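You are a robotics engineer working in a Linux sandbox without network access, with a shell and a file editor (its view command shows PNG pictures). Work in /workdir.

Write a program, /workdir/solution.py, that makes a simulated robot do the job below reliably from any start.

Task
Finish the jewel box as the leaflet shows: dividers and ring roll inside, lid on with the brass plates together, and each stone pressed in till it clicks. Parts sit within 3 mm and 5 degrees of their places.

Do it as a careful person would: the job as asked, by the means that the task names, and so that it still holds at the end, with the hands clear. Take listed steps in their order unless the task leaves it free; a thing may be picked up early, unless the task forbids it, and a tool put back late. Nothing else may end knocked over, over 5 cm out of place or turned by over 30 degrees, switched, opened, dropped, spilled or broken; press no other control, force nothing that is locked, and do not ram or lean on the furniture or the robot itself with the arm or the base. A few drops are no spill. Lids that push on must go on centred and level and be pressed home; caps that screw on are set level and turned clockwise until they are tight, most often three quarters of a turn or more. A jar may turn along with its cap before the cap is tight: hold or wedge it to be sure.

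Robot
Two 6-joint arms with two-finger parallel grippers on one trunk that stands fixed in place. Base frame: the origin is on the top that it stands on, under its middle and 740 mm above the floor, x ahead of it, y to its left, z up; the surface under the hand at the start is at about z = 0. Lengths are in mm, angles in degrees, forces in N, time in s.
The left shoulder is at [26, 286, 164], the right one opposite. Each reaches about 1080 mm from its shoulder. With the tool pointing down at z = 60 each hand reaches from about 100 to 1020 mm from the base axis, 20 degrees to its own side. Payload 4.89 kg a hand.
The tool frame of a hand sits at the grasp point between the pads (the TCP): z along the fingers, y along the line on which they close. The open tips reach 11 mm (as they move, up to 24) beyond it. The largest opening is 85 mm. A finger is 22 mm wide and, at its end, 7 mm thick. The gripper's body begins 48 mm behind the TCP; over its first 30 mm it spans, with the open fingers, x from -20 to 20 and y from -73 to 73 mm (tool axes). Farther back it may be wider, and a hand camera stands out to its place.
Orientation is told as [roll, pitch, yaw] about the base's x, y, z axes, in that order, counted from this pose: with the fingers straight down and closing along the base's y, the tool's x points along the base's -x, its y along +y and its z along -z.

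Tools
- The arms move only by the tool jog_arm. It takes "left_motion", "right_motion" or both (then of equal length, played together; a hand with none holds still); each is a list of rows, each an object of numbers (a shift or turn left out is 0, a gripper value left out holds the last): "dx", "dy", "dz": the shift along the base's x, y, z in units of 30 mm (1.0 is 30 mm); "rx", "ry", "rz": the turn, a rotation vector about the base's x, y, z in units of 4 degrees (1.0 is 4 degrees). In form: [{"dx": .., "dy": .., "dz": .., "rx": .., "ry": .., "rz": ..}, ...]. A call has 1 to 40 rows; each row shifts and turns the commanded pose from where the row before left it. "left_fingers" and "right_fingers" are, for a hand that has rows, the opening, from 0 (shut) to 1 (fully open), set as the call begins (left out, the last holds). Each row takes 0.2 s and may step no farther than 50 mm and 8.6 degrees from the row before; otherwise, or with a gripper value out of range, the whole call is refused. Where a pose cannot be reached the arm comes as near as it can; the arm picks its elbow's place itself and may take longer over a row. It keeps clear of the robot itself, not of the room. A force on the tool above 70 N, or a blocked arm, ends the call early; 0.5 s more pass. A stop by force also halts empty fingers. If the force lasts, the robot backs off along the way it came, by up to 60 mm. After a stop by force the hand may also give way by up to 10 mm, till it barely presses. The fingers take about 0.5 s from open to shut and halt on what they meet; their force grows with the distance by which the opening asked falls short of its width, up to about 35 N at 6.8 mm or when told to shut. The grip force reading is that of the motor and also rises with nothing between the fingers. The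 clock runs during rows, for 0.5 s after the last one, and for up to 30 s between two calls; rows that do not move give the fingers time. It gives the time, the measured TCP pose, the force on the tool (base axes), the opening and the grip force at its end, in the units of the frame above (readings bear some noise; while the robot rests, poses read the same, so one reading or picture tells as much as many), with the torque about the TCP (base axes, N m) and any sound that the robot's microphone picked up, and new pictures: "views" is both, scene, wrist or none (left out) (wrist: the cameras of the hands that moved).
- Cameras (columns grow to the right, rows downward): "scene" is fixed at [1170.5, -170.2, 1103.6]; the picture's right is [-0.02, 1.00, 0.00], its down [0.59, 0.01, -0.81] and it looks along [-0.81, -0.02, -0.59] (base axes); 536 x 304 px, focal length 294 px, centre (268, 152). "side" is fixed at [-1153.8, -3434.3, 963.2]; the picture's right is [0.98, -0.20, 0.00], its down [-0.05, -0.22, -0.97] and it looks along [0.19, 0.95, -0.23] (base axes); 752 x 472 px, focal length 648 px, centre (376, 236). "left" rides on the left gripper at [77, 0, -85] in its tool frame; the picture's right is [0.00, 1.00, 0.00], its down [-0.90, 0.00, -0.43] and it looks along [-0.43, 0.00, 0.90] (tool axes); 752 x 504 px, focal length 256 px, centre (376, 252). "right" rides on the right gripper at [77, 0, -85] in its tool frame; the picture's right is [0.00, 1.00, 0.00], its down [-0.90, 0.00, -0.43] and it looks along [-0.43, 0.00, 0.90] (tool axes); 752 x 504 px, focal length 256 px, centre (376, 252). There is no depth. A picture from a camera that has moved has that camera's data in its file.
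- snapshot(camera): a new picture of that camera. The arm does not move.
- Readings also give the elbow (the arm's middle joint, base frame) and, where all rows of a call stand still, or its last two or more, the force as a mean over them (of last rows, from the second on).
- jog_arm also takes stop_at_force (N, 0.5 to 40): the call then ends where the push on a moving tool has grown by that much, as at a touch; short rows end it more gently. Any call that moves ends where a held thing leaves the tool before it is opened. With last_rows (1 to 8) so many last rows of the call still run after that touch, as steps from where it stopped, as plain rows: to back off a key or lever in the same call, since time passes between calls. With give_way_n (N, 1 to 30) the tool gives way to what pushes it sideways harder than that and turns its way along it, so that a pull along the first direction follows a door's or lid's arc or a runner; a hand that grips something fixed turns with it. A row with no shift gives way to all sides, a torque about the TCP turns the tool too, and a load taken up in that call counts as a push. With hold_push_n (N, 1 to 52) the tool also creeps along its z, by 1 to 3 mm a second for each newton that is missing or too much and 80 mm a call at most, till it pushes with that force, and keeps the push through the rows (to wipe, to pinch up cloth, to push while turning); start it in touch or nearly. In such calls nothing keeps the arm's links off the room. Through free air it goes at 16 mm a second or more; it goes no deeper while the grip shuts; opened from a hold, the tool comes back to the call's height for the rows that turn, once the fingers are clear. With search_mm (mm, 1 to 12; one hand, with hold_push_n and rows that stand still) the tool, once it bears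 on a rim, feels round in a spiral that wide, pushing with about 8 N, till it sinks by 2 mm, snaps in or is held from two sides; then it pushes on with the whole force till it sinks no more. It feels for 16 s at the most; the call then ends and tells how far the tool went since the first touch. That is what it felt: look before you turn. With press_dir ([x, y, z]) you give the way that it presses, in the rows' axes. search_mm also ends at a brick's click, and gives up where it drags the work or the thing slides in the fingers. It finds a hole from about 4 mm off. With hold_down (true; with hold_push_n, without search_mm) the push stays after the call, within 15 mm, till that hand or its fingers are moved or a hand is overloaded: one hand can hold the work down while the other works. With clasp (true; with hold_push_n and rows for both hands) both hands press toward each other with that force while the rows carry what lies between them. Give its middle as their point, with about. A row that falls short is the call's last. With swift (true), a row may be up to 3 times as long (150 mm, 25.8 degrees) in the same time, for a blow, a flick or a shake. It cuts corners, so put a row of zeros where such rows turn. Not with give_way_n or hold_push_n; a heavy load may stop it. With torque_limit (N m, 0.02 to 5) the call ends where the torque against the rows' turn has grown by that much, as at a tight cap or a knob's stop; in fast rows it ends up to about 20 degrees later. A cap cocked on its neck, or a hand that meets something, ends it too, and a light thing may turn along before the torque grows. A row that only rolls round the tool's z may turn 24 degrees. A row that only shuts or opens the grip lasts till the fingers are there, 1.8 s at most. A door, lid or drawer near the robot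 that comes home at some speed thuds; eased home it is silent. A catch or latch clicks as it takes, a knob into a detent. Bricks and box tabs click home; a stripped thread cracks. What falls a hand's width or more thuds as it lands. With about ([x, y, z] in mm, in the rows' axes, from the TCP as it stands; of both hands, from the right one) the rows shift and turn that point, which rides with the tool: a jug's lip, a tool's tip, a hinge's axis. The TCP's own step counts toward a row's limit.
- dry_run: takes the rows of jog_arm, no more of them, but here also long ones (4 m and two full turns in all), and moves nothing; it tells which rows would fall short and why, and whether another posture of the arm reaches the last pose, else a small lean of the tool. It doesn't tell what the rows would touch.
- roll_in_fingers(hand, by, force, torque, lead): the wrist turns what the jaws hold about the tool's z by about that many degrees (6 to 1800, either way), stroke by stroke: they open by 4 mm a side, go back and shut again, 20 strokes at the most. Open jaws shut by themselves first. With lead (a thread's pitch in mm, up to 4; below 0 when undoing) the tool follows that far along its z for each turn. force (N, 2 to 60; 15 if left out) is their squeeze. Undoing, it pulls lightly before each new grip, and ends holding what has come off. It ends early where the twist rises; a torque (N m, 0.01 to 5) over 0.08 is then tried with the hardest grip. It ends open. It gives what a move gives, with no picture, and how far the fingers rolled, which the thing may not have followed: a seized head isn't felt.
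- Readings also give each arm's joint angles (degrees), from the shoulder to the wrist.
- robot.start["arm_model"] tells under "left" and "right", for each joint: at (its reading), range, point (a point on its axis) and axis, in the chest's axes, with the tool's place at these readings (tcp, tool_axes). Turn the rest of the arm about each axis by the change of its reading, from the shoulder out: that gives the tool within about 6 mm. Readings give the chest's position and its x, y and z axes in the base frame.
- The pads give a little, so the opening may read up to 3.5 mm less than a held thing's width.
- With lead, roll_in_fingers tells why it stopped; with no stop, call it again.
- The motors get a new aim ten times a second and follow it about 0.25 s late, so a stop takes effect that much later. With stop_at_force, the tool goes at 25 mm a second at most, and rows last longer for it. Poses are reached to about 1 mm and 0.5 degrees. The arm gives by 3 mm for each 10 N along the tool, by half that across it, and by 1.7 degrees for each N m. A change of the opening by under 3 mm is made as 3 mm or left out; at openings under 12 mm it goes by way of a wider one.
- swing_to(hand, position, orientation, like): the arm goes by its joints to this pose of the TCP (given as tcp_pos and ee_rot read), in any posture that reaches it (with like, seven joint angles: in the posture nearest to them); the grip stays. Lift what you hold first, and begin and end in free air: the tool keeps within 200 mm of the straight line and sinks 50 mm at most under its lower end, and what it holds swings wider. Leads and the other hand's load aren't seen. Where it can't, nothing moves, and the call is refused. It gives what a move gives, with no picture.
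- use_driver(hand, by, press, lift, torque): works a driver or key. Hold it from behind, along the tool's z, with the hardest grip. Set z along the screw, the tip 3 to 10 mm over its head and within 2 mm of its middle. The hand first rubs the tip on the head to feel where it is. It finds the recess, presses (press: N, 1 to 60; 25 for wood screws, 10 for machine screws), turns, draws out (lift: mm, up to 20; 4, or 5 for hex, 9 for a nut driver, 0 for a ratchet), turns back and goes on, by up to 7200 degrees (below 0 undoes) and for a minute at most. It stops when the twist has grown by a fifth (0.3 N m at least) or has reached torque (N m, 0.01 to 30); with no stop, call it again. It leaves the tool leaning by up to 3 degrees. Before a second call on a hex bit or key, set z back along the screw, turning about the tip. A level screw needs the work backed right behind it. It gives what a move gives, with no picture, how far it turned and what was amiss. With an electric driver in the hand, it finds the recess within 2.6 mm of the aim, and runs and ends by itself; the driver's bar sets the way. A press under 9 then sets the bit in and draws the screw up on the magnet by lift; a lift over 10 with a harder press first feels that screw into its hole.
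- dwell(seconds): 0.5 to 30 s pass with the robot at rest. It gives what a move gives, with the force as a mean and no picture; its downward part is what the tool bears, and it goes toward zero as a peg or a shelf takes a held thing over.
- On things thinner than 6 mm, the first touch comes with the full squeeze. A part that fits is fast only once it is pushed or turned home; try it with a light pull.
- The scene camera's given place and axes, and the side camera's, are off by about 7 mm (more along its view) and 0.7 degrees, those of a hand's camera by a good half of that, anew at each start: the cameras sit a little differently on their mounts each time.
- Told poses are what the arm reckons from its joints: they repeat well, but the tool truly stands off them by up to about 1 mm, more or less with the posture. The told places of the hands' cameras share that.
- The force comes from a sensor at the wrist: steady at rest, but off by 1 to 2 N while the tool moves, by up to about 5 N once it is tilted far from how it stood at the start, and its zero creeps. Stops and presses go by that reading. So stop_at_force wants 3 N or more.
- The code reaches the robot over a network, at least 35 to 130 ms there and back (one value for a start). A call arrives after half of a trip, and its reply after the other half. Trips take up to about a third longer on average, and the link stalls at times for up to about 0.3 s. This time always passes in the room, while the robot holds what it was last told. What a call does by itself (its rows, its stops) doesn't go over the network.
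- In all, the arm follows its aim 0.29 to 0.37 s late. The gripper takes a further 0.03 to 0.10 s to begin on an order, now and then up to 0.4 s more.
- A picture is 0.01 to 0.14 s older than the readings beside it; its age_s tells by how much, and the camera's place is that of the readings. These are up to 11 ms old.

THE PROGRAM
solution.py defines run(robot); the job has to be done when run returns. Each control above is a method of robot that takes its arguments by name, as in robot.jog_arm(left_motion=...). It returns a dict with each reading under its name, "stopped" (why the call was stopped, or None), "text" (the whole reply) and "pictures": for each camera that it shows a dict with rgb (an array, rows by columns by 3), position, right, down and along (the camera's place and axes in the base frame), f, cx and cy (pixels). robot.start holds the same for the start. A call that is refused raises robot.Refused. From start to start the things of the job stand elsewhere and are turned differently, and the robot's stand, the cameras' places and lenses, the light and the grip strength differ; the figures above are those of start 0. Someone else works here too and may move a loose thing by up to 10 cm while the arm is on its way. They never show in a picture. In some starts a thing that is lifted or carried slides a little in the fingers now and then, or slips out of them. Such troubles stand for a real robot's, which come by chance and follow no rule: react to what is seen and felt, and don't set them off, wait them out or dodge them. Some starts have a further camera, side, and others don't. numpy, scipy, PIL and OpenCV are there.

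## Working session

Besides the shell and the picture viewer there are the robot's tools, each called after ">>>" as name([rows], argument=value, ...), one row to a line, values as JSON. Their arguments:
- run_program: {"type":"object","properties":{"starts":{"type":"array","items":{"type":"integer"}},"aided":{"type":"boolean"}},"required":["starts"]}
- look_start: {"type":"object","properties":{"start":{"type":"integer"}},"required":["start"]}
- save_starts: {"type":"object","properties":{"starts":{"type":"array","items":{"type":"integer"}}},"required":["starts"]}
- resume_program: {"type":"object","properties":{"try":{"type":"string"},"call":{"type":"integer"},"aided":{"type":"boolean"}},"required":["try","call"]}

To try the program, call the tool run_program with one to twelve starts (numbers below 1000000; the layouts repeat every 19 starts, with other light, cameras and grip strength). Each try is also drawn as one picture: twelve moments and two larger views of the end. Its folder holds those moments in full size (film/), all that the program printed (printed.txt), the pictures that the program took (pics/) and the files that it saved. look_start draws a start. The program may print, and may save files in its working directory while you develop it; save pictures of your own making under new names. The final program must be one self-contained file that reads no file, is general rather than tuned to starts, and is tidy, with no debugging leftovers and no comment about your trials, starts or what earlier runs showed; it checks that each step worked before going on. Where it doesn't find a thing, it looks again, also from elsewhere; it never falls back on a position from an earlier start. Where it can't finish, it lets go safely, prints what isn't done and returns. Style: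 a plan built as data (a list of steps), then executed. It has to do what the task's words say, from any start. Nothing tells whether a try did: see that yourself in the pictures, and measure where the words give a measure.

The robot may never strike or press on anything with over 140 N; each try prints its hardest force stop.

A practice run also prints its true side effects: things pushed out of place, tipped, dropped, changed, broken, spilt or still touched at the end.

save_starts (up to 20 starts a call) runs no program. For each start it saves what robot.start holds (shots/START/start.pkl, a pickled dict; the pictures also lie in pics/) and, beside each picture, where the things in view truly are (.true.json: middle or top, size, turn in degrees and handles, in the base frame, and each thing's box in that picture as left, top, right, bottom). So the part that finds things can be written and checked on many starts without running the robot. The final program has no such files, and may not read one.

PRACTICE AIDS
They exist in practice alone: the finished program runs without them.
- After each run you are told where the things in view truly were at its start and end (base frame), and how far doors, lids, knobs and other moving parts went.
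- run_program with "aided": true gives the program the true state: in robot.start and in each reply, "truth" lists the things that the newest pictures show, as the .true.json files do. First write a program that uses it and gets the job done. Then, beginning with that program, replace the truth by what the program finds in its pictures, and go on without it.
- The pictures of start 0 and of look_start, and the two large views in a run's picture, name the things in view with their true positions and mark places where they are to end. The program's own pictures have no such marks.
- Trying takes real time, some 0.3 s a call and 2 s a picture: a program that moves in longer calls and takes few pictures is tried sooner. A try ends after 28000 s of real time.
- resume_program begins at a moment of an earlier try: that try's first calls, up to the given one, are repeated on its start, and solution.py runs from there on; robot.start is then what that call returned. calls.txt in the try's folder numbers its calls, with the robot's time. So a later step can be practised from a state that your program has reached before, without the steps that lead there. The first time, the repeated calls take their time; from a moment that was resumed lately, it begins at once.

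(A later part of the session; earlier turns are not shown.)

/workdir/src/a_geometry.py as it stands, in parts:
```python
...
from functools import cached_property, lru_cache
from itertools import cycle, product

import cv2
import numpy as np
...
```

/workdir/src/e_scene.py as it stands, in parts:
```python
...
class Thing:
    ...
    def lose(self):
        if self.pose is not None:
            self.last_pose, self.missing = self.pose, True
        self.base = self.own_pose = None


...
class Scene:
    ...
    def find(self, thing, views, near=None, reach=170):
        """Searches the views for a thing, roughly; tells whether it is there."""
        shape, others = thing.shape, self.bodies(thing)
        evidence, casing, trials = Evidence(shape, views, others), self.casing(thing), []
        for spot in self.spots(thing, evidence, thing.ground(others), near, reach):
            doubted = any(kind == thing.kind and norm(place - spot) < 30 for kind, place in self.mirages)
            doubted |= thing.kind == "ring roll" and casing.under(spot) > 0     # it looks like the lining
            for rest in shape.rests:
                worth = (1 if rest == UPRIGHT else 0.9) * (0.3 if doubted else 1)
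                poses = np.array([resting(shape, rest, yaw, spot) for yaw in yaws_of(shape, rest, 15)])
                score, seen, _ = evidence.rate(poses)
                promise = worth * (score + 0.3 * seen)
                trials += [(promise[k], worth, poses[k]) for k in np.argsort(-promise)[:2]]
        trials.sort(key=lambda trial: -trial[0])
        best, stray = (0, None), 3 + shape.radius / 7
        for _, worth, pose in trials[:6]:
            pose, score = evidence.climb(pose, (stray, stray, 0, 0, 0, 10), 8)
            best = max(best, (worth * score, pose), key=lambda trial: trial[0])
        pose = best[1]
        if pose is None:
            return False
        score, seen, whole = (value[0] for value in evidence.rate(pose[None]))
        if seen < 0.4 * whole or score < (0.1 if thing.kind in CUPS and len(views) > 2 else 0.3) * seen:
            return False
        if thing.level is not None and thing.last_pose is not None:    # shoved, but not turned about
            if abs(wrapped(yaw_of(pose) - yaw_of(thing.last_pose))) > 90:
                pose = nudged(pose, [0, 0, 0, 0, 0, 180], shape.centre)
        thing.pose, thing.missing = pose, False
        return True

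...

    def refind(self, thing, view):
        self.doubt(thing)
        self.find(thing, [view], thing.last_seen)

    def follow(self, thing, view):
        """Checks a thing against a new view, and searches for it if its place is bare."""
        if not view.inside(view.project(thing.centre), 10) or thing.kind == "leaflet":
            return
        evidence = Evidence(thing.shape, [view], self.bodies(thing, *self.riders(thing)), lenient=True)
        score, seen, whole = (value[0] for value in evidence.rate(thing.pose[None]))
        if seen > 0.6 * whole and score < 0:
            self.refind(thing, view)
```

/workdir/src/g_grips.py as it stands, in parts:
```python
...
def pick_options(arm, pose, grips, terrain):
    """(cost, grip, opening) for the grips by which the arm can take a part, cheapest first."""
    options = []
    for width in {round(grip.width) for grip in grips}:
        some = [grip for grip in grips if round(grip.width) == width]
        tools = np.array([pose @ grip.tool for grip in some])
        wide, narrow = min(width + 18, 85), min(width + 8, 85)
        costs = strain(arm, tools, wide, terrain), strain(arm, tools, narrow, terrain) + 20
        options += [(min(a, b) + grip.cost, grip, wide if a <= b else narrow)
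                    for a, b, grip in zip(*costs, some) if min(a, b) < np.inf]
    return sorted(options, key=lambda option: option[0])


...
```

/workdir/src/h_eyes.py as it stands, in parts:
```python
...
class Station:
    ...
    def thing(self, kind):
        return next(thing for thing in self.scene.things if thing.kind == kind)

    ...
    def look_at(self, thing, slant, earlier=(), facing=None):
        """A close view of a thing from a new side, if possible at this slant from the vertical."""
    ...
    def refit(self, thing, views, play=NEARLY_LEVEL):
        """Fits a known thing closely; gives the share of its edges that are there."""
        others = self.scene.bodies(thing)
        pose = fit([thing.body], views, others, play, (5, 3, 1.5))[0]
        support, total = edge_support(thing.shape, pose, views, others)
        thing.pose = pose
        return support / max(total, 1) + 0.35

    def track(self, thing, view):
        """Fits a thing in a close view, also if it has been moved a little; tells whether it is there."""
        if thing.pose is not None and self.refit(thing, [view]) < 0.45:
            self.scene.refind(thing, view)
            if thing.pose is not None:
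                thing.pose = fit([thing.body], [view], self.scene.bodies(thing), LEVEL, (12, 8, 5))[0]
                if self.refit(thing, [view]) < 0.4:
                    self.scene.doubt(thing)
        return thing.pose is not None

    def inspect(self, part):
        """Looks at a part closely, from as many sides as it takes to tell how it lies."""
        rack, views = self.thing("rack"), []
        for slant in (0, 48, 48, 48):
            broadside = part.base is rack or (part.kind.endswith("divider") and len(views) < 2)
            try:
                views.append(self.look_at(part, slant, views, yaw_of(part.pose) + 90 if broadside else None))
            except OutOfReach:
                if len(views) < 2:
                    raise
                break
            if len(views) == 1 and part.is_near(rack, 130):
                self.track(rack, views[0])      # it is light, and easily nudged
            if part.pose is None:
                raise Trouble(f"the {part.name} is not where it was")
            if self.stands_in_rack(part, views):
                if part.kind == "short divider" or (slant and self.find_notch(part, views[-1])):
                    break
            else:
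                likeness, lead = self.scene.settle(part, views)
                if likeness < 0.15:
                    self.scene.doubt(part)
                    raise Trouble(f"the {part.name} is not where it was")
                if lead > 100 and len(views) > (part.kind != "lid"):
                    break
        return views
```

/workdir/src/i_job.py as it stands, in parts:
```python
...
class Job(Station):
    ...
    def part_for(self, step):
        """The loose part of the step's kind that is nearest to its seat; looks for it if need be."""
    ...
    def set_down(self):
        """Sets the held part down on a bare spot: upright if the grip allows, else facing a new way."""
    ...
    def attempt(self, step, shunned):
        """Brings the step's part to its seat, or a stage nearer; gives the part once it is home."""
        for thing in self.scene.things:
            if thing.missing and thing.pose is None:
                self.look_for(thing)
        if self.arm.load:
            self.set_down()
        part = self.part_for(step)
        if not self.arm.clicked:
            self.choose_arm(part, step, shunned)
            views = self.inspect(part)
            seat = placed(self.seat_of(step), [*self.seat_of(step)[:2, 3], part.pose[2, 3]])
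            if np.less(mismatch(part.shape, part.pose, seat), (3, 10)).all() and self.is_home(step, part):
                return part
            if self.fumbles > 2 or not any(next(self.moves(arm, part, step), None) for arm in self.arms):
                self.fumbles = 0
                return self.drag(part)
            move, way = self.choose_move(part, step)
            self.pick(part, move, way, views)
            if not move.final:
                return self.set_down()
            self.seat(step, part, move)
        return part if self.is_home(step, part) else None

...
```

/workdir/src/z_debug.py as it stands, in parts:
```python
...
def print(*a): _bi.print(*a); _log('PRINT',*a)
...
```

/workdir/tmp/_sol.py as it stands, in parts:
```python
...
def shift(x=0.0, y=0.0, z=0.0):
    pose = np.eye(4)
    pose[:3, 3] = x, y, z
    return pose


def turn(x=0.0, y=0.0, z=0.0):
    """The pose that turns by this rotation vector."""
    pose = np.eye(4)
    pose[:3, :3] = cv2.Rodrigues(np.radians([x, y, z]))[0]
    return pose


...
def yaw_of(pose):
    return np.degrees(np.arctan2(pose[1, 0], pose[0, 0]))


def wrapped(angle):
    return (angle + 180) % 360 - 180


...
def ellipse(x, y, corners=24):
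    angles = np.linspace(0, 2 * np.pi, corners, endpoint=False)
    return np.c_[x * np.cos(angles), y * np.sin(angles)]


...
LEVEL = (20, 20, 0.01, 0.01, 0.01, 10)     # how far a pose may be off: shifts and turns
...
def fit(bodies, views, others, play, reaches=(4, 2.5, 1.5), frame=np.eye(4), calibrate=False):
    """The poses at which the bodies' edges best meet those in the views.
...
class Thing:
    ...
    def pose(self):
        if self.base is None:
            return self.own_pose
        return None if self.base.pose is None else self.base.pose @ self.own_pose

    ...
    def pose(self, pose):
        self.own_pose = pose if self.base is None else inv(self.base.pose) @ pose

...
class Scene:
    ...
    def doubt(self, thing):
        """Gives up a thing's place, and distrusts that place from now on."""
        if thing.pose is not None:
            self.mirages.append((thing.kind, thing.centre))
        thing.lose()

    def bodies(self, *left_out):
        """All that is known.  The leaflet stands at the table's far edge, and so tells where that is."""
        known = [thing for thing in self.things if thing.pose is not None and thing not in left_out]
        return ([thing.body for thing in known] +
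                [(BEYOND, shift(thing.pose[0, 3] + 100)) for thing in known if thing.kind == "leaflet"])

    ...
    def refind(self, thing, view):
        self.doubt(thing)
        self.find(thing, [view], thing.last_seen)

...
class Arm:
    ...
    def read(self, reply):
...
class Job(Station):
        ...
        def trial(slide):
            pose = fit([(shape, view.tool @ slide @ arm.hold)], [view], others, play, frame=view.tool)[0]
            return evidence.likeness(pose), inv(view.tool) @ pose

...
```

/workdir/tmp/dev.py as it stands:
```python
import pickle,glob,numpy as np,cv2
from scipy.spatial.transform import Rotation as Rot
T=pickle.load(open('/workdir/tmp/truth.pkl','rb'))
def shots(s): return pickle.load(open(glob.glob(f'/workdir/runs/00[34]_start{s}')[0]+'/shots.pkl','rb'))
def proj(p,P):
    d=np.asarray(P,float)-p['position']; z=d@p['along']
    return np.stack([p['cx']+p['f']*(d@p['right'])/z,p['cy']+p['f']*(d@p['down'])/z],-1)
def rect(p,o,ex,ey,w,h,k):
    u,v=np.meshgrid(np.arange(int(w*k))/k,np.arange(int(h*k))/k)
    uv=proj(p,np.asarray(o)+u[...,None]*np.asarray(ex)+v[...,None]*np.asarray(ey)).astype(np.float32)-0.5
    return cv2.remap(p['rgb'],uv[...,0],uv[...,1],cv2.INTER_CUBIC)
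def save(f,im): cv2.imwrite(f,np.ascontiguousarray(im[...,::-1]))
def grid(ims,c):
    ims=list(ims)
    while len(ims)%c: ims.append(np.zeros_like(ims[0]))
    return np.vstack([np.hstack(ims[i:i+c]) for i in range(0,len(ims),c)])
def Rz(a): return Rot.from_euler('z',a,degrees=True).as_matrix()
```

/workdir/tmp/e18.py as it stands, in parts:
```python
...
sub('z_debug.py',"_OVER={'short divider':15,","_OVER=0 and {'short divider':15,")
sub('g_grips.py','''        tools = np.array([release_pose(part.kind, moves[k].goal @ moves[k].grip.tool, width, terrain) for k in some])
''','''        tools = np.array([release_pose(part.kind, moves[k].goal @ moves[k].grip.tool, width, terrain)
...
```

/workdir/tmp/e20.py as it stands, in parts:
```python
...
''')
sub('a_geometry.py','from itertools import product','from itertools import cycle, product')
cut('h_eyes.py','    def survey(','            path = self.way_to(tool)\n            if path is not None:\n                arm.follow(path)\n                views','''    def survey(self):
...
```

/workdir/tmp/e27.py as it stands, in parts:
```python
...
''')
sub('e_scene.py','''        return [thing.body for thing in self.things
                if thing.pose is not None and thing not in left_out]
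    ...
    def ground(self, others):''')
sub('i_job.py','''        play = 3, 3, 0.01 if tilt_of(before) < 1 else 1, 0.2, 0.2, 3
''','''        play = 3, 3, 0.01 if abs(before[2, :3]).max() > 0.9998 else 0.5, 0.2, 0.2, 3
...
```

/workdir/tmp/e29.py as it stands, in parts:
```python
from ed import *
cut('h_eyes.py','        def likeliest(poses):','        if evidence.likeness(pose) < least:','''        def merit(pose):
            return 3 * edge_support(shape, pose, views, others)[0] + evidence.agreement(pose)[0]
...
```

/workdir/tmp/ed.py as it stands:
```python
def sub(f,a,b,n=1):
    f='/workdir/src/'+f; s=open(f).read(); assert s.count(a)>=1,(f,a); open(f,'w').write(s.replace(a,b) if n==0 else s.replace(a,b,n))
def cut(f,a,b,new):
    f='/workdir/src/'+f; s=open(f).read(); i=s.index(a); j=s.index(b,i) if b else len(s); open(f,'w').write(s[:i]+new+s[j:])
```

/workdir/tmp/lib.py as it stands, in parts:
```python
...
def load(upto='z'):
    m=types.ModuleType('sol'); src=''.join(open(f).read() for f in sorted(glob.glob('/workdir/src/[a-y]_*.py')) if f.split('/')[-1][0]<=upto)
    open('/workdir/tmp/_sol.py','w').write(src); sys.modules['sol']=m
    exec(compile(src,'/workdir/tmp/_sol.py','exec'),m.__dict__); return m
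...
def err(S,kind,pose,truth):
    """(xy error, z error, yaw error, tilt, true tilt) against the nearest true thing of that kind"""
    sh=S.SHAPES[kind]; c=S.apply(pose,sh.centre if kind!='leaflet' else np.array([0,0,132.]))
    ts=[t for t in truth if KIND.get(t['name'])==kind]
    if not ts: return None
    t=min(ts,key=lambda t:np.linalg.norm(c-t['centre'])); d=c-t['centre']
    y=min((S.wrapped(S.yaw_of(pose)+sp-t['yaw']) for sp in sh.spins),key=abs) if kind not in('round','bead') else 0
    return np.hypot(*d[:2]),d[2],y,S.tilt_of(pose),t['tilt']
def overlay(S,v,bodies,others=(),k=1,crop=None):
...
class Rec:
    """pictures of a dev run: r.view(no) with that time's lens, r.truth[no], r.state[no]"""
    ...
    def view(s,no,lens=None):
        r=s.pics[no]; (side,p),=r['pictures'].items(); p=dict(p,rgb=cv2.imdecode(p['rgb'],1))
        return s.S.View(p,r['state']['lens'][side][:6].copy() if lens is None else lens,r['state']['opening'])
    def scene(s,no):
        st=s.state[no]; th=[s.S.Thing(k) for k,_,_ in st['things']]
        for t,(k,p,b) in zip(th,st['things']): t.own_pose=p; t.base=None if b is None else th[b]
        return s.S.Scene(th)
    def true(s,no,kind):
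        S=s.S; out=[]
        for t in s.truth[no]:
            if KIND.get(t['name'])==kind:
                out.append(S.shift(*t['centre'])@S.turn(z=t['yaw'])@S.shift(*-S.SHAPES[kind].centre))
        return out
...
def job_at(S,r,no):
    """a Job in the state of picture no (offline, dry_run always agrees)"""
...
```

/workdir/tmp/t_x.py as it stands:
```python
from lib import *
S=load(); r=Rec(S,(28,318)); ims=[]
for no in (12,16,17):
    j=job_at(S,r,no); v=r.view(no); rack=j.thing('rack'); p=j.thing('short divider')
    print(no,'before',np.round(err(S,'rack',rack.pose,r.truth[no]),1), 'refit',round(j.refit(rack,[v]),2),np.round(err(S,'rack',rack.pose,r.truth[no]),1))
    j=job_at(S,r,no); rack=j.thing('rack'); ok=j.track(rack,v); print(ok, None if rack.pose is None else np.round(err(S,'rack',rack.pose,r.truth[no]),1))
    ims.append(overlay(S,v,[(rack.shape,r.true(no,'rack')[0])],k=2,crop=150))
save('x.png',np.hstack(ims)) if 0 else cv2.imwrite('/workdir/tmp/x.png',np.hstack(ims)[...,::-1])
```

```bash
cd /workdir/tmp; cat > e30.py <<'EOF'
from ed import *
cut('h_eyes.py','        if thing.pose is not None and self.refit(thing, [view]) < 0.45:','    def inspect(','''        def fits_from_afar(least):
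            thing.pose = fit([thing.body], [view], self.scene.bodies(thing), LEVEL, (12, 8, 5))[0]
            return self.refit(thing, [view]) > least

        if thing.pose is not None and self.refit(thing, [view]) < 0.45 and not fits_from_afar(0.55):
            self.scene.refind(thing, view)
            if thing.pose is not None and not fits_from_afar(0.4):
                self.scene.doubt(thing)
        return thing.pose is not None

''')
EOF
python e30.py; OMP_NUM_THREADS=1 python t_x.py
cat > t_track.py <<'EOF'
"""track() of the rack from a stale pose"""
from lib import *
S=load(); rng=np.random.default_rng(1)
for run,nos in (((26,300),(9,13)),((26,303),(9,13)),((27,313),(9,13)),((28,318),(12,16)),((27,314),(23,)),((28,317),(28,57))):
    r=Rec(S,run)
    for no in nos:
        out=[]; v=r.view(no)
        for d in (3,6,9,12,20,40,80):
            j=job_at(S,r,no); rack=j.thing('rack'); a=rng.uniform(0,7); tp=r.true(no,'rack')[0]
            if abs(S.wrapped(S.yaw_of(tp)-S.yaw_of(rack.pose)))>90: tp=tp@S.turn(z=180)
            rack.pose=S.shift(d*np.cos(a),d*np.sin(a))@tp@S.turn(z=rng.normal()*d/3 if d<30 else 8)
            ok=j.track(rack,v); e=err(S,'rack',rack.pose,r.truth[no]) if ok else None
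            out.append(f"{d}:"+(f"{e[0]:.1f}/{e[2]:.1f}" if ok else 'lost'))
        print(run,no,*out,flush=True)
EOF
OMP_NUM_THREADS=1 python t_track.py
```

```text
12 before [ 0.7 -0.  -0.1  0.   0. ] refit 0.65 [ 1.1 -0.  -0.1  0.   0. ]
True [ 1.1 -0.  -0.1  0.   0. ]
16 before [ 4.7 -0.   0.9  0.   0. ] refit 0.38 [3.5 0.  0.4 0.  0. ]
False None
17 before [ 4.7 -0.   0.9  0.   0. ] refit 0.38 [4.2 0.  0.3 0.  0. ]
True [ 0.6 -0.   0.2  0.   0. ]
(26, 300) 9 3:1.0/-0.2 6:1.1/-0.3 9:7.6/-0.2 12:1.1/-0.3 20:1.1/-0.3 40:1.1/-0.3 80:73.4/-0.4
(26, 300) 13 3:0.8/-0.4 6:4.3/-0.3 9:0.8/-0.4 12:3.9/-0.4 20:19.4/-0.5 40:0.8/-0.4 80:0.8/-0.4
(26, 303) 9 3:1.0/0.2 6:1.1/0.2 9:1.1/0.2 12:1.1/0.2 20:1.1/0.2 40:1.1/0.2 80:1.1/0.2
(26, 303) 13 3:0.6/-0.1 6:0.5/0.2 9:0.5/0.1 12:12.6/-0.2 20:22.4/0.2 40:0.5/0.2 80:0.5/0.2
(27, 313) 9 3:0.3/-0.2 6:0.2/-0.3 9:0.2/-0.2 12:0.2/-0.2 20:23.0/-0.1 40:0.2/-0.2 80:0.2/-0.3
(27, 313) 13 3:0.4/-0.2 6:3.8/-0.3 9:6.3/-0.2 12:0.4/-0.1 20:lost 40:0.4/-0.1 80:0.4/-0.1
(28, 318) 12 3:1.2/-0.3 6:1.1/-0.1 9:1.1/-0.1 12:lost 20:1.1/-0.1 40:1.1/-0.1 80:1.1/-0.1
(28, 318) 16 3:1.2/0.8 6:lost 9:0.3/-0.3 12:lost 20:0.3/-0.3 40:0.3/-0.3 80:0.3/-0.3
(27, 314) 23 3:1.6/0.3 6:3.8/0.3 9:1.6/0.3 12:1.6/0.3 20:1.6/0.3 40:1.6/0.3 80:1.6/0.3
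(28, 317) 28 3:1.0/-0.0 6:1.0/0.0 9:1.0/0.0 12:1.0/0.0 20:1.0/0.0 40:1.0/0.0 80:1.0/0.0
(28, 317) 57 3:0.2/0.1 6:0.2/0.1 9:0.2/0.1 12:0.2/0.1 20:0.2/0.1 40:31.8/-0.0 80:0.2/0.1
```

```bash
cd /workdir/tmp; for k in rack box lid; do echo $k; cat ../runs/02[67]_start*/log.txt | grep "refit $k " | awk '{printf "%.2f\n", int($6*20)/20}' | sort | uniq -c | tr '\n' ' '; echo; done
cat > e31.py <<'EOF'
from ed import *
cut('h_eyes.py','        def fits_from_afar(least):','    def inspect(','''        if thing.pose is None:
            return False
        quality = self.refit(thing, [view])
        if quality > 0.62:
            return True
        thing.lose()
        if self.scene.find(thing, [view], thing.last_seen):
            thing.pose = fit([thing.body], [view], self.scene.bodies(thing), LEVEL, (12, 8, 5))[0]
            if self.refit(thing, [view]) > max(quality + 0.04, 0.4):
                return True
        thing.pose, thing.missing = thing.last_pose, False
        if quality < 0.45:
            self.scene.doubt(thing)
        return thing.pose is not None

''')
sub('h_eyes.py','also if it has been moved a little; tells','also if it has been moved; tells')
cut('e_scene.py','    def refind(self','    def follow(','')
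sub('e_scene.py','            self.refind(thing, view)','''            self.doubt(thing)
            self.find(thing, [view], thing.last_seen)''')
EOF
python e31.py; grep -n refind ../src/*; OMP_NUM_THREADS=1 python t_track.py
```

```text
rack
      2 0.20       2 0.35       3 0.55       3 0.60      27 0.65      27 0.70      16 0.75       3 0.80 
box
      2 0.60       6 0.65      19 0.70      48 0.75      23 0.80       2 0.85 
lid
      2 0.50       2 0.55      15 0.60      32 0.65      28 0.70      36 0.75       3 0.80 
(26, 300) 9 3:1.1/-0.3 6:1.1/-0.2 9:1.1/-0.2 12:1.1/-0.3 20:1.1/-0.3 40:1.1/-0.3 80:1.1/-0.3
(26, 300) 13 3:0.8/-0.4 6:0.8/-0.4 9:0.8/-0.4 12:0.8/-0.4 20:0.8/-0.4 40:0.8/-0.4 80:0.8/-0.4
(26, 303) 9 3:1.1/0.2 6:1.1/0.2 9:1.1/0.2 12:1.1/0.2 20:1.1/0.2 40:1.1/0.2 80:1.1/0.2
(26, 303) 13 3:0.6/-0.1 6:0.5/0.2 9:0.5/0.1 12:0.5/0.1 20:22.4/0.2 40:0.5/0.1 80:0.5/0.2
(27, 313) 9 3:0.3/-0.2 6:0.2/-0.3 9:0.2/-0.2 12:0.2/-0.2 20:0.2/-0.3 40:0.2/-0.3 80:0.2/-0.2
(27, 313) 13 3:0.4/-0.2 6:0.4/-0.1 9:0.4/-0.1 12:0.4/-0.1 20:0.4/-0.1 40:0.4/-0.1 80:0.4/-0.1
(28, 318) 12 3:1.2/-0.3 6:1.1/-0.1 9:1.1/-0.1 12:1.1/-0.1 20:1.1/-0.1 40:1.1/-0.1 80:1.1/-0.1
(28, 318) 16 3:1.2/0.8 6:0.3/-0.3 9:0.3/-0.3 12:0.3/-0.3 20:0.3/-0.3 40:0.3/-0.3 80:0.3/-0.3
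(27, 314) 23 3:1.6/0.3 6:1.6/0.3 9:1.6/0.3 12:1.6/0.3 20:1.6/0.3 40:1.6/0.3 80:1.6/0.3
(28, 317) 28 3:1.0/-0.0 6:1.0/0.0 9:1.0/0.0 12:1.0/0.0 20:1.0/0.0 40:1.0/0.0 80:1.0/0.0
(28, 317) 57 3:0.2/0.1 6:0.2/0.1 9:0.2/0.1 12:0.2/0.1 20:0.2/0.1 40:0.2/0.1 80:0.2/0.1
```

```bash
cd /workdir/tmp; sed -i 's/if quality > 0.62:/if quality > 0.68:/' ../src/h_eyes.py; cat > t_track2.py <<'EOF'
"""track() of box / lid from a stale pose, in the pictures in which it was tracked"""
from lib import *
import re
S=load(); rng=np.random.default_rng(int(sys.argv[1]))
for run in [(26,300),(26,303),(27,313),(27,311),(26,305),(26,306),(27,320),(26,309)][int(sys.argv[1])::2]:
    r=Rec(S,run); log=open(f'/workdir/runs/{run[0]:03d}_start{run[1]}/log.txt').read()
    ms=[(int(m[1]),m[2]) for m in re.finditer(r' p(\d+) t\d+\] refit (box|lid|rack) ',log)]
    for no,kind in ms:
        out=[]; v=r.view(no); j=job_at(S,r,no); th=j.thing(kind)
        if th.pose is None or (kind=='lid' and th.level is None) or not r.true(no,kind): continue
        for d in (0,6,12,25,70):
            j=job_at(S,r,no); th=j.thing(kind); a=rng.choice([0,1,2,3])*np.pi/2+rng.normal()*.1
            if j.arm.load: j.arm.load.pose=v.tool@j.arm.hold
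            th.pose=th.pose@S.shift(d*np.cos(a),d*np.sin(a)); t0=time.process_time()
            ok=j.track(th,v); e=err(S,kind,th.pose,r.truth[no]) if ok else None
            if not ok or e[0]>1.8 or abs(e[2])>1.2: out.append(f"{d}:"+(f"{e[0]:.1f}/{e[2]:.1f}" if ok else 'lost'))
        print(f"{run[1]}p{no}{kind[0]}",*out,end=' | ',flush=True)
    print()
EOF
(OMP_NUM_THREADS=1 timeout 560 python t_track2.py 0 > o0.txt 2>&1 & OMP_NUM_THREADS=1 timeout 560 python t_track2.py 1 > o1.txt 2>&1; wait); cat o0.txt o1.txt
```

```text
300p9r | 300p11b 6:8.1/0.5 12:7.8/0.5 25:7.8/0.5 70:7.8/0.5 | 300p12b | 300p13r | 300p14r | 300p16b | 300p17b | 300p25b 6:8.5/0.0 12:8.5/0.0 | 300p26b | 300p29b 6:8.2/-0.2 12:10.6/-0.1 25:lost 70:lost | 300p35l | 300p39l | 300p43l | 300p47l | 300p51l | 300p57l | 300p70l | 300p74l | 
313p9r | 313p11b 6:7.7/0.3 25:7.7/0.3 70:7.7/0.3 | 313p12b | 313p13r | 313p14r | 313p16b 6:3.7/0.5 12:3.7/0.5 25:3.7/0.5 70:3.7/0.5 | 313p17b | 313p21b | 313p22b | 313p25b 6:8.2/0.5 25:lost | 313p31l | 313p38l | 313p42l | 313p46l | 313p50l | 313p54l | 
305p9r | 305p11b 6:7.9/-0.1 12:7.9/-0.1 25:7.9/-0.1 70:7.9/-0.1 | 305p12b | 305p13r | 305p14r 6:4.7/0.0 | 305p16b 6:2.7/0.0 12:2.7/0.0 25:2.7/0.0 70:2.7/0.0 | 305p17b | 305p21b 6:6.9/-0.1 12:6.9/-0.1 25:6.9/-0.1 70:6.9/-0.1 | 305p22b | 305p25b 6:7.6/-0.1 12:11.1/-0.1 25:7.6/-0.1 70:7.6/-0.1 | 305p31l 25:lost | 305p39l | 305p43l | 305p47l | 305p58l 70:lost | 305p72l | 
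320p9r 25:22.7/-0.3 | 320p11b 6:8.2/0.5 25:7.6/0.5 | 320p12b | 320p13r 25:22.0/-0.3 | 320p14r | 320p16b | 320p17b | 320p25b 6:7.7/-0.2 12:11.7/-0.1 25:7.7/-0.2 70:lost | 320p26b | 320p29b 6:8.6/-0.2 12:12.0/-0.2 25:lost 70:lost | 320p35l | 320p42l | 320p46l | 320p50l | 320p54l | 320p61l | 
303p9r 25:21.6/0.2 | 303p11b 6:8.0/0.4 12:7.7/0.4 25:7.7/0.4 70:7.7/0.4 | 303p12b | 303p13r | 303p14r 6:4.2/0.2 | 303p16b 6:2.5/0.3 12:2.5/0.3 25:2.5/0.3 70:2.5/0.3 | 303p17b | 303p25b | 303p26b | 303p29b 6:8.5/-0.1 12:lost 25:lost 70:lost | 303p35l | 303p42l | 303p49l | 303p53l | 303p57l | 303p62l | 
311p9r | 311p11b | 311p12b | 311p13r | 311p14r | 311p16b | 311p17b | 311p21b | 311p22b | 311p28b 6:7.7/0.4 12:lost 25:lost 70:lost | 311p34l | 311p41l | 311p45l | 311p49l | 311p53l | 311p57l | 
306p9r | 306p11b 6:6.9/0.2 12:6.9/0.2 25:6.9/0.2 70:6.9/0.2 | 306p15b 6:8.2/0.2 | 306p16r | 306p17r | 306p19b | 306p20b | 306p24b | 306p25b | 306p31b | 306p37l | 306p45l | 306p46l | 306p50l | 306p54l | 306p59l | 306p63l | 
309p9r | 309p11b | 309p12b | 309p13r | 309p14r 12:9.9/-0.1 | 309p16b | 309p17b | 309p25b | 309p26b | 309p29b 6:8.3/-0.5 12:5.3/-0.5 25:5.3/-0.5 70:5.4/-0.5 | 309p35l | 309p39l | 309p43l | 309p47l | 309p51l | 309p55l | 
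```

```bash
cd /workdir/tmp; cat > t_x.py <<'EOF'
from lib import *
S=load(); ims=[]
for run,no in (((26,300),11),((26,305),16),((26,300),29),((27,311),28)):
    r=Rec(S,run); j=job_at(S,r,no); v=r.view(no); th=j.thing('box')
    if j.arm.load: j.arm.load.pose=v.tool@j.arm.hold
    good=th.pose; q=j.refit(th,[v]); th.lose(); ok=j.scene.find(th,[v],th.last_seen)
    print(run,no,'nominal',round(q,2),'find',ok,ok and np.round(err(S,'box',th.pose,r.truth[no]),1))
    if ok:
        th.pose=S.fit([th.body],[v],j.scene.bodies(th),S.LEVEL,(12,8,5))[0]; print('  wide',np.round(err(S,'box',th.pose,r.truth[no]),1)); print('  refit',round(j.refit(th,[v]),2),np.round(err(S,'box',th.pose,r.truth[no]),1))
    else: th.pose=good
    ims.append(overlay(S,v,[th.body],j.scene.bodies(th)))
cv2.imwrite('/workdir/tmp/x.png',np.vstack([np.hstack(ims[:2]),np.hstack(ims[2:])])[...,::-1])
EOF
OMP_NUM_THREADS=1 python t_x.py
```

```text
(26, 300) 11 nominal 0.74 find True [1.1 0.  2.8 0.  0. ]
  wide [7.7 0.  0.5 0.  0. ]
  refit 0.54 [7.8 0.1 0.5 0.  0. ]
(26, 305) 16 nominal 0.71 find True [0.4 0.  2.6 0.  0. ]
  wide [ 2.7  0.  -0.1  0.   0. ]
  refit 0.58 [ 2.7 -0.   0.   0.   0. ]
(26, 300) 29 nominal 0.75 find False False
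(27, 311) 28 nominal 0.66 find False False
```

View /workdir/tmp/x.png

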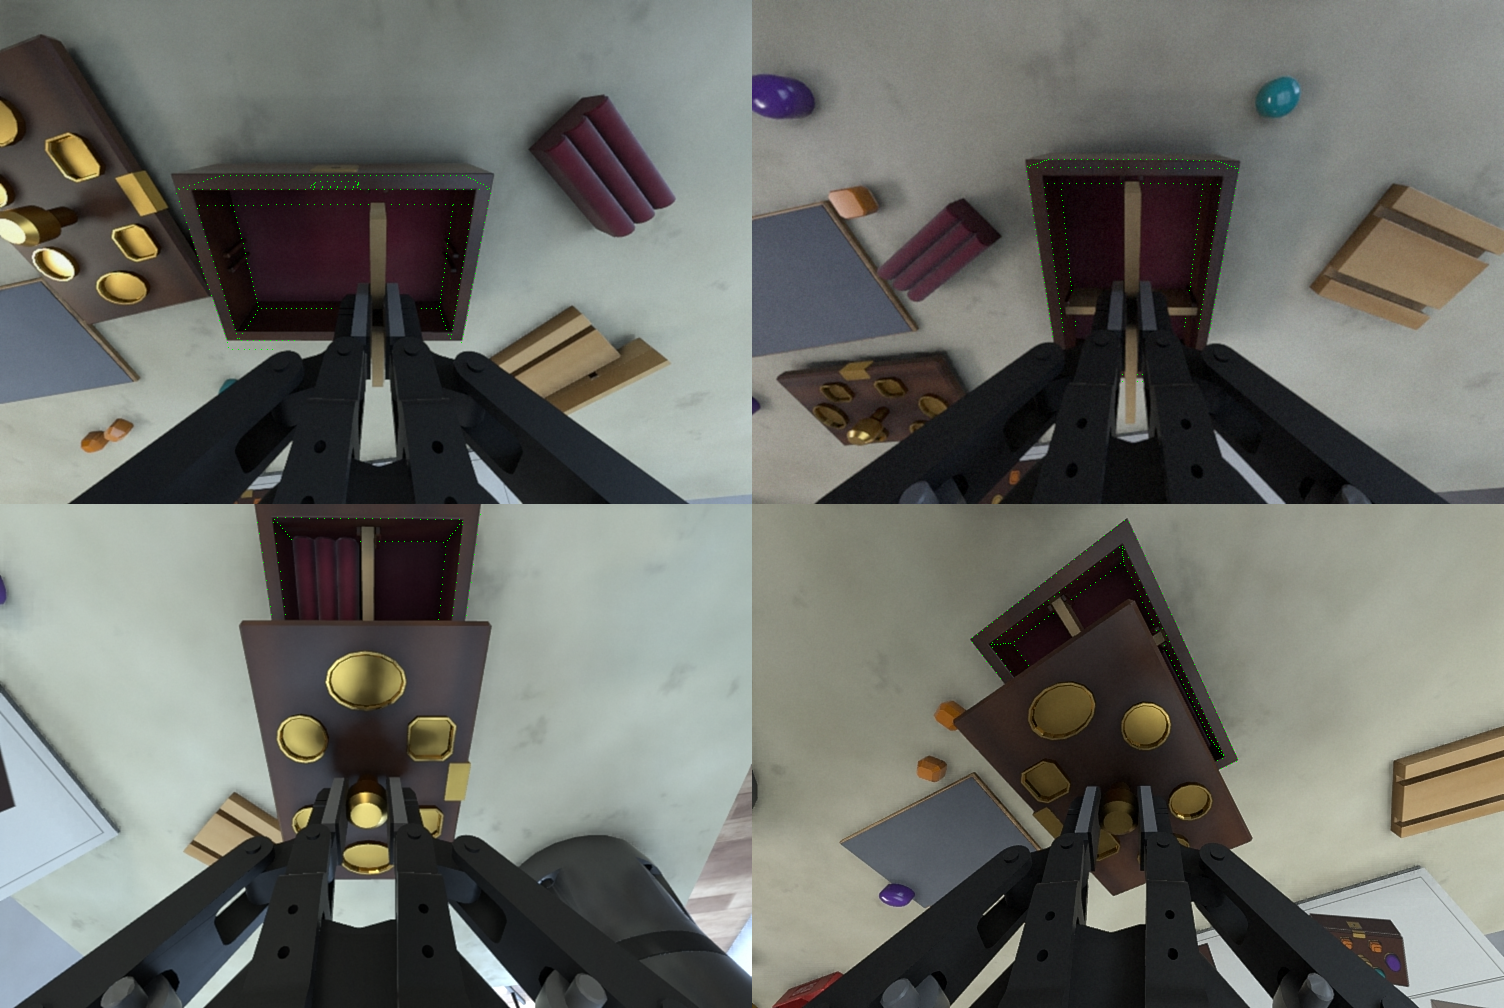

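```bash
cd /workdir/tmp; cat > e32.py <<'EOF'
from ed import *
cut('h_eyes.py','        if thing.pose is None:\n            return False\n        quality = self.refit(thing, [view])','    def inspect(','''        def trial(pose):
            thing.pose = pose
            return self.refit(thing, [view]), thing.pose

        if thing.pose is None:
            return False
        quality, pose = trial(thing.pose)
        if quality < 0.7:       # its edges may have been mixed up with each other
            thing.lose()
            starts = [pose, thing.pose] if self.scene.find(thing, [view], thing.last_seen) else [pose]
            best = max((trial(start @ shift(x, y)) for start in starts for x, y in [(0, 0), *ellipse(7, 7, 4)]),
                       key=lambda trial: trial[0])
            quality, thing.pose = trial(best[1]) if best[0] > quality + 0.03 else (quality, pose)
            thing.missing = False
        if quality < 0.45:
            self.scene.doubt(thing)
        return thing.pose is not None

''')
EOF
python e32.py; (OMP_NUM_THREADS=1 timeout 570 python t_track2.py 0 > o0.txt 2>&1 & OMP_NUM_THREADS=1 timeout 570 python t_track2.py 1 > o1.txt 2>&1; wait); cat o0.txt o1.txt | sed 's/[0-9]*p[0-9]*[blr] | //g'
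```

```text
300p16b 6:4.6/-0.2 | 300p25b 12:7.1/0.0 | 300p29b 12:10.6/-0.1 25:lost 70:lost | 
313p13r 12:22.4/-0.3 | 313p25b 25:lost | 
305p14r 6:4.7/0.0 | 305p25b 12:11.1/-0.1 25:7.6/-0.1 70:7.6/-0.1 | 305p31l 25:lost | 305p58l 70:lost | 
320p9r 25:22.7/-0.3 | 320p13r 25:22.0/-0.3 | 320p16b 70:2.6/0.5 | 320p25b 12:7.7/-0.2 70:lost | 320p29b 12:18.3/-0.2 25:lost 70:lost | 
303p14r 6:4.2/0.2 | 303p25b 12:12.5/0.0 25:4.5/0.0 70:4.5/0.0 | 303p29b 12:lost 25:lost 70:lost | 
311p21b 6:4.2/0.4 12:3.9/0.4 25:4.0/0.4 70:4.0/0.4 | 311p28b 12:7.7/0.4 25:lost 70:lost | 
306p24b 12:8.0/0.0 25:8.0/0.0 70:8.0/0.0 | 
309p14r 12:9.9/-0.1 | 309p25b 12:5.1/-0.5 25:5.1/-0.5 70:5.1/-0.5 | 309p29b 12:10.9/-0.5 25:10.8/-0.5 70:10.8/-0.5 | 
```

```bash
cd /workdir/tmp; cat > t_moved.py <<'EOF'
from lib import *
import os,collections
S=load('b')
for d in sorted(glob.glob('/workdir/runs/02[0-8]_start*')):
    if not os.path.exists(d+'/rec.pkl'): continue
    try: st,rec=pickle.load(open(d+'/rec.pkl','rb'))
    except Exception as e: continue
    last={}; out=[]
    for n,kw,r in rec:
        if isinstance(r,dict) and 'no' in r:
            for t in r.get('truth',[]):
                if t['name'] in('jewel box','divider rack','stone board','scrap tray','leaflet','cracked bead','jewel box lid','ring roll'):
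                    c=np.array(t['centre']); k=t['name']
                    if k in last and np.linalg.norm((c-last[k][0])[:2])>6 and (k not in('jewel box lid','ring roll') or abs(c[2]-last[k][0][2])<1 and c[2]<24): out.append(f"{k} p{r['no']} {np.linalg.norm(c-last[k][0]):.0f}mm/{S.wrapped(t['yaw']-last[k][1]):.0f}deg")
                    last[k]=c,t['yaw']
    if out: print(os.path.basename(d),out)
EOF
OMP_NUM_THREADS=1 python t_moved.py
```

```text
021_start0 ['leaflet p25 789mm/-4deg', 'leaflet p26 789mm/4deg', 'leaflet p28 789mm/-4deg', 'leaflet p29 789mm/4deg', 'ring roll p56 81mm/-1deg', 'ring roll p60 44mm/140deg']
021_start3 ['ring roll p44 50mm/-32deg']
022_start6 ['leaflet p45 898mm/-1deg', 'leaflet p47 898mm/1deg']
023_start0 ['ring roll p14 18mm/0deg', 'ring roll p23 8mm/-7deg']
024_start16 ['ring roll p38 275mm/-47deg']
026_start308 ['ring roll p21 147mm/-49deg']
026_start309 ['ring roll p20 80mm/2deg']
027_start311 ['jewel box lid p25 91mm/-1deg']
027_start314 ['divider rack p190 12mm/0deg']
028_start315 ['leaflet p44 820mm/0deg', 'leaflet p45 820mm/0deg', 'ring roll p53 10mm/3deg', 'jewel box lid p64 7mm/-3deg']
028_start317 ['leaflet p86 846mm/-2deg', 'leaflet p87 846mm/2deg', 'leaflet p89 846mm/-2deg', 'leaflet p90 846mm/2deg', 'leaflet p91 873mm/178deg', 'leaflet p91 204mm/-180deg', 'leaflet p92 204mm/-180deg', 'leaflet p93 873mm/-178deg', 'leaflet p97 846mm/-2deg', 'leaflet p97 846mm/2deg', 'leaflet p99 873mm/178deg', 'leaflet p99 204mm/-180deg', 'leaflet p100 204mm/-180deg', 'leaflet p101 873mm/-178deg', 'leaflet p102 846mm/-2deg']
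028_start318 ['divider rack p19 13mm/0deg', 'divider rack p22 10mm/-1deg']
028_start321 ['ring roll p38 50mm/2deg', 'ring roll p42 13mm/-2deg']
```

```bash
cd /workdir/tmp; cat > e33.py <<'EOF'
from ed import *
sub('i_job.py','''        if self.arm.load:
            self.set_down()
        part = self.part_for(step)
''','''        if self.arm.load:
            self.set_down()
            base = self.thing(step.base)
            self.track(base, self.look_at(base, 12))     # now that nothing hides it
        part = self.part_for(step)
''')
sub('h_eyes.py','''            best = max((trial(start @ shift(x, y)) for start in starts for x, y in [(0, 0), *ellipse(7, 7, 4)]),
                       key=lambda trial: trial[0])
''','''            shifts = [shift(), *(shift(x, y) for x, y in ellipse(7, 7, 4))]
            best = max((trial(start @ step) for start, step in product(starts, shifts)), key=itemgetter(0))
''')
sub('a_geometry.py','from itertools import cycle, product\n','from itertools import cycle, product\nfrom operator import itemgetter\n')
sub('e_scene.py','key=lambda trial: trial[0])','key=itemgetter(0))',0)
sub('e_scene.py','trials.sort(key=lambda trial: -trial[0])','trials.sort(key=itemgetter(0), reverse=True)',0)
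sub('i_job.py','key=lambda trial: trial[0])','key=itemgetter(0))',0)
sub('g_grips.py','key=lambda option: option[0])','key=itemgetter(0))',0)
EOF
python e33.py; awk 'length>110{print FILENAME": "FNR}' ../src/[a-y]_*.py; (OMP_NUM_THREADS=1 timeout 570 python t_survey.py 0 2 > o0.txt 2>&1 & OMP_NUM_THREADS=1 timeout 570 python t_survey.py 1 2 > o1.txt 2>&1; wait); cat o0.txt o1.txt | cut -c1-200 | tail -50; cd ..; ./build.sh
```

```text
017_start15 [] []
017_start17 [] []
018_start11 [] []
018_start15 [] []
021_start16 ['short divider:none'] []
022_start0 ['long divider:none', 'short divider:51'] []
022_start6 ['short divider:379'] []
023_start0 [] []
023_start3 [] []
024_start16 ['long divider:none', 'short divider:none'] []
026_start300 ['long divider:none', 'short divider:none'] []
026_start303 [] []
026_start305 [] []
026_start307 ['short divider:none'] []
026_start309 [] []
027_start311 ['long divider:none', 'short divider:none'] []
027_start313 ['short divider:none'] []
027_start320 [] []
028_start315 [] []
028_start317 [] []
028_start321 [] []
015_start12 [] []
015_start4 [] []
015_start9 ['short divider:none'] []
016_start11 [] []
016_start3 [] []
016_start6 ['short divider:none'] []
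017_start0 ['short divider:none'] []
017_start14 [] []
017_start16 [] []
017_start18 [] []
018_start14 ['short divider:none'] []
019_start14 [] []
021_start0 ['short divider:none'] []
021_start3 [] []
022_start3 [] []
022_start7 [] []
023_start16 [] []
024_start0 ['short divider:none'] []
024_start3 [] []
026_start302 [] []
026_start304 [] []
026_start306 ['long divider:none', 'short divider:none'] []
026_start308 ['short divider:none'] []
027_start310 [] []
027_start312 ['long divider:none', 'short divider:none'] []
027_start314 [] []
028_start314 [] []
028_start316 [] []
028_start318 [] []
2172 ../solution.py
```

```bash
cd /workdir/tmp; cat t_survey.py | head -40; diff src_bak_e26/h_eyes.py ../src/h_eyes.py | head -70
```

```text
"""redo the first survey of recorded aided runs: raw lens and calibrated lens"""
from lib import *
import os
S=load()
runs=sorted(os.path.basename(d) for d in glob.glob('/workdir/runs/0*_start*') if os.path.exists(d+'/rec.pkl') and os.path.basename(d)[:3]>='015' and os.path.basename(d)[:3]!='025')
if len(sys.argv)>2: runs=runs[int(sys.argv[1])::int(sys.argv[2])]
for name in runs:
    r=Rec(S,(int(name[:3]),int(name.split('start')[1])))
    truth={}
    for n in range(1,5):
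        for t in r.truth[n]: truth.setdefault((t['name'],tuple(np.round(np.array(t['centre'])/8))),t)
    if not truth: continue
    out=[]
    for lens in (np.zeros(6),r.state[9]['lens']['left'].copy()):
        j=S.Job(Fake(r.start)); vs=[r.view(n,lens) for n in range(1,5)]; j.search(vs); bad=[]
        for th in j.scene.things:
            if th.pose is None:
                if th.kind not in('tray','bead'): bad.append(th.kind+':none')
                continue
            e=err(S,th.kind,th.pose,list(truth.values()))
            if e is not None and e[0]>(15 if th.kind!='leaflet' else 60) and th.kind not in S.CUPS: bad.append(f'{th.kind}:{e[0]:.0f}')
            if th.kind in S.CUPS and (e is None or e[0]>15) and j.arms and lens.any() and min(np.linalg.norm(th.centre-t['centre']) if KIND.get(t['name'])==th.kind else 999 for n in r.truth for t in r.truth[n])>15: bad.append(th.kind+':PHANTOM'+str(th.centre.round()))
            if th.kind not in('box','lid') and j.scene.casing(th).under(th.centre)>0: bad.append(th.kind+':INBOX')
        out.append(bad)
    print(name,*out,flush=True)
154c154
<     def find_in_rack(self, divider, views):
---
>     def find_in_rack(self, divider, views, least=0.18):
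160,163c160
<         taken = [thing.own_pose[1, 3] for thing in self.scene.things
<                  if thing.base is rack and thing is not divider]
<         poses = [rack.pose @ shift(x, y, 4) for x in range(-12, 13, 3) for y in (SLOTS, -SLOTS)
<                  if all(y * other < 0 for other in taken)]
---
>         taken = [thing.own_pose[1, 3] for thing in self.scene.riders(rack)]
165,168c162,176
<         pose = max(poses, key=lambda pose: 3 * edge_support(shape, pose, views, others)[0] +
<                    evidence.agreement(pose)[0])
<         pose = fit([(shape, pose)], views, others, (5, 0.5, 0.5, 1, 0.3, 0.5), (3, 2, 1.5), rack.pose)[0]
<         if evidence.likeness(pose) < 0.18:
---
> 
>         def merit(pose):
>             return 3 * edge_support(shape, pose, views, others)[0] + evidence.agreement(pose)[0]
> 
>         def fitted(lean):
>             pose = upright @ shift(z=4) @ turn(x=lean) @ shift(z=-4)
>             return fit([(shape, pose)], views, others, (5, 0.5, 0.5, 1, 0.3, 0.5), (3, 2, 1.5), rack.pose)[0]
> 
>         upright = max((rack.pose @ shift(x, y, 4) for x in range(-12, 13, 3) for y in span(SLOTS)
>                        if all(y * other < 0 for other in taken)), key=merit)
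>         pose = fitted(0)
>         if evidence.likeness(pose) < 0.6:
>             pose = max([pose, *map(fitted, (6, -6, 12, -12))],
>                        key=lambda pose: evidence.likeness(pose) - tilt_of(pose) / 100)
>         if evidence.likeness(pose) < least:
173a182,196
>     def stands_in_rack(self, part, views):
>         """Finds the rack's dividers anew in close views; tells whether this part is one of them."""
>         rack, rough = self.thing("rack"), part.pose
>         if not (part.kind.endswith("divider") and part.is_near(rack, 60)):
>             return False
>         self.refit(rack, views)
>         dividers = [thing for thing in self.scene.things if thing.base is rack or thing is part]
>         for divider in dividers:
>             divider.lose()
>         for divider in dividers:
>             self.find_in_rack(divider, views, 0.35 if divider is part else 0.18)
>         if part.pose is None:
>             part.pose = rough
>         return part.base is rack
> 
209,215c232,248
<         """Fits a thing in a close view, also if it has been moved a little; tells whether it is there."""
<         if thing.pose is not None and self.refit(thing, [view]) < 0.45:
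<             self.scene.refind(thing, view)
<             if thing.pose is not None:
<                 thing.pose = fit([thing.body], [view], self.scene.bodies(thing), LEVEL, (12, 8, 5))[0]
<                 if self.refit(thing, [view]) < 0.4:
<                     self.scene.doubt(thing)
---
>         """Fits a thing in a close view, also if it has been moved; tells whether it is there."""
>         def trial(pose):
>             thing.pose = pose
>             return self.refit(thing, [view]), thing.pose
> 
>         if thing.pose is None:
>             return False
>         quality, pose = trial(thing.pose)
>         if quality < 0.7:       # its edges may have been mixed up with each other
>             thing.lose()
>             starts = [pose, thing.pose] if self.scene.find(thing, [view], thing.last_seen) else [pose]
>             shifts = [shift(), *(shift(x, y) for x, y in ellipse(7, 7, 4))]
>             best = max((trial(start @ step) for start, step in product(starts, shifts)), key=itemgetter(0))
```

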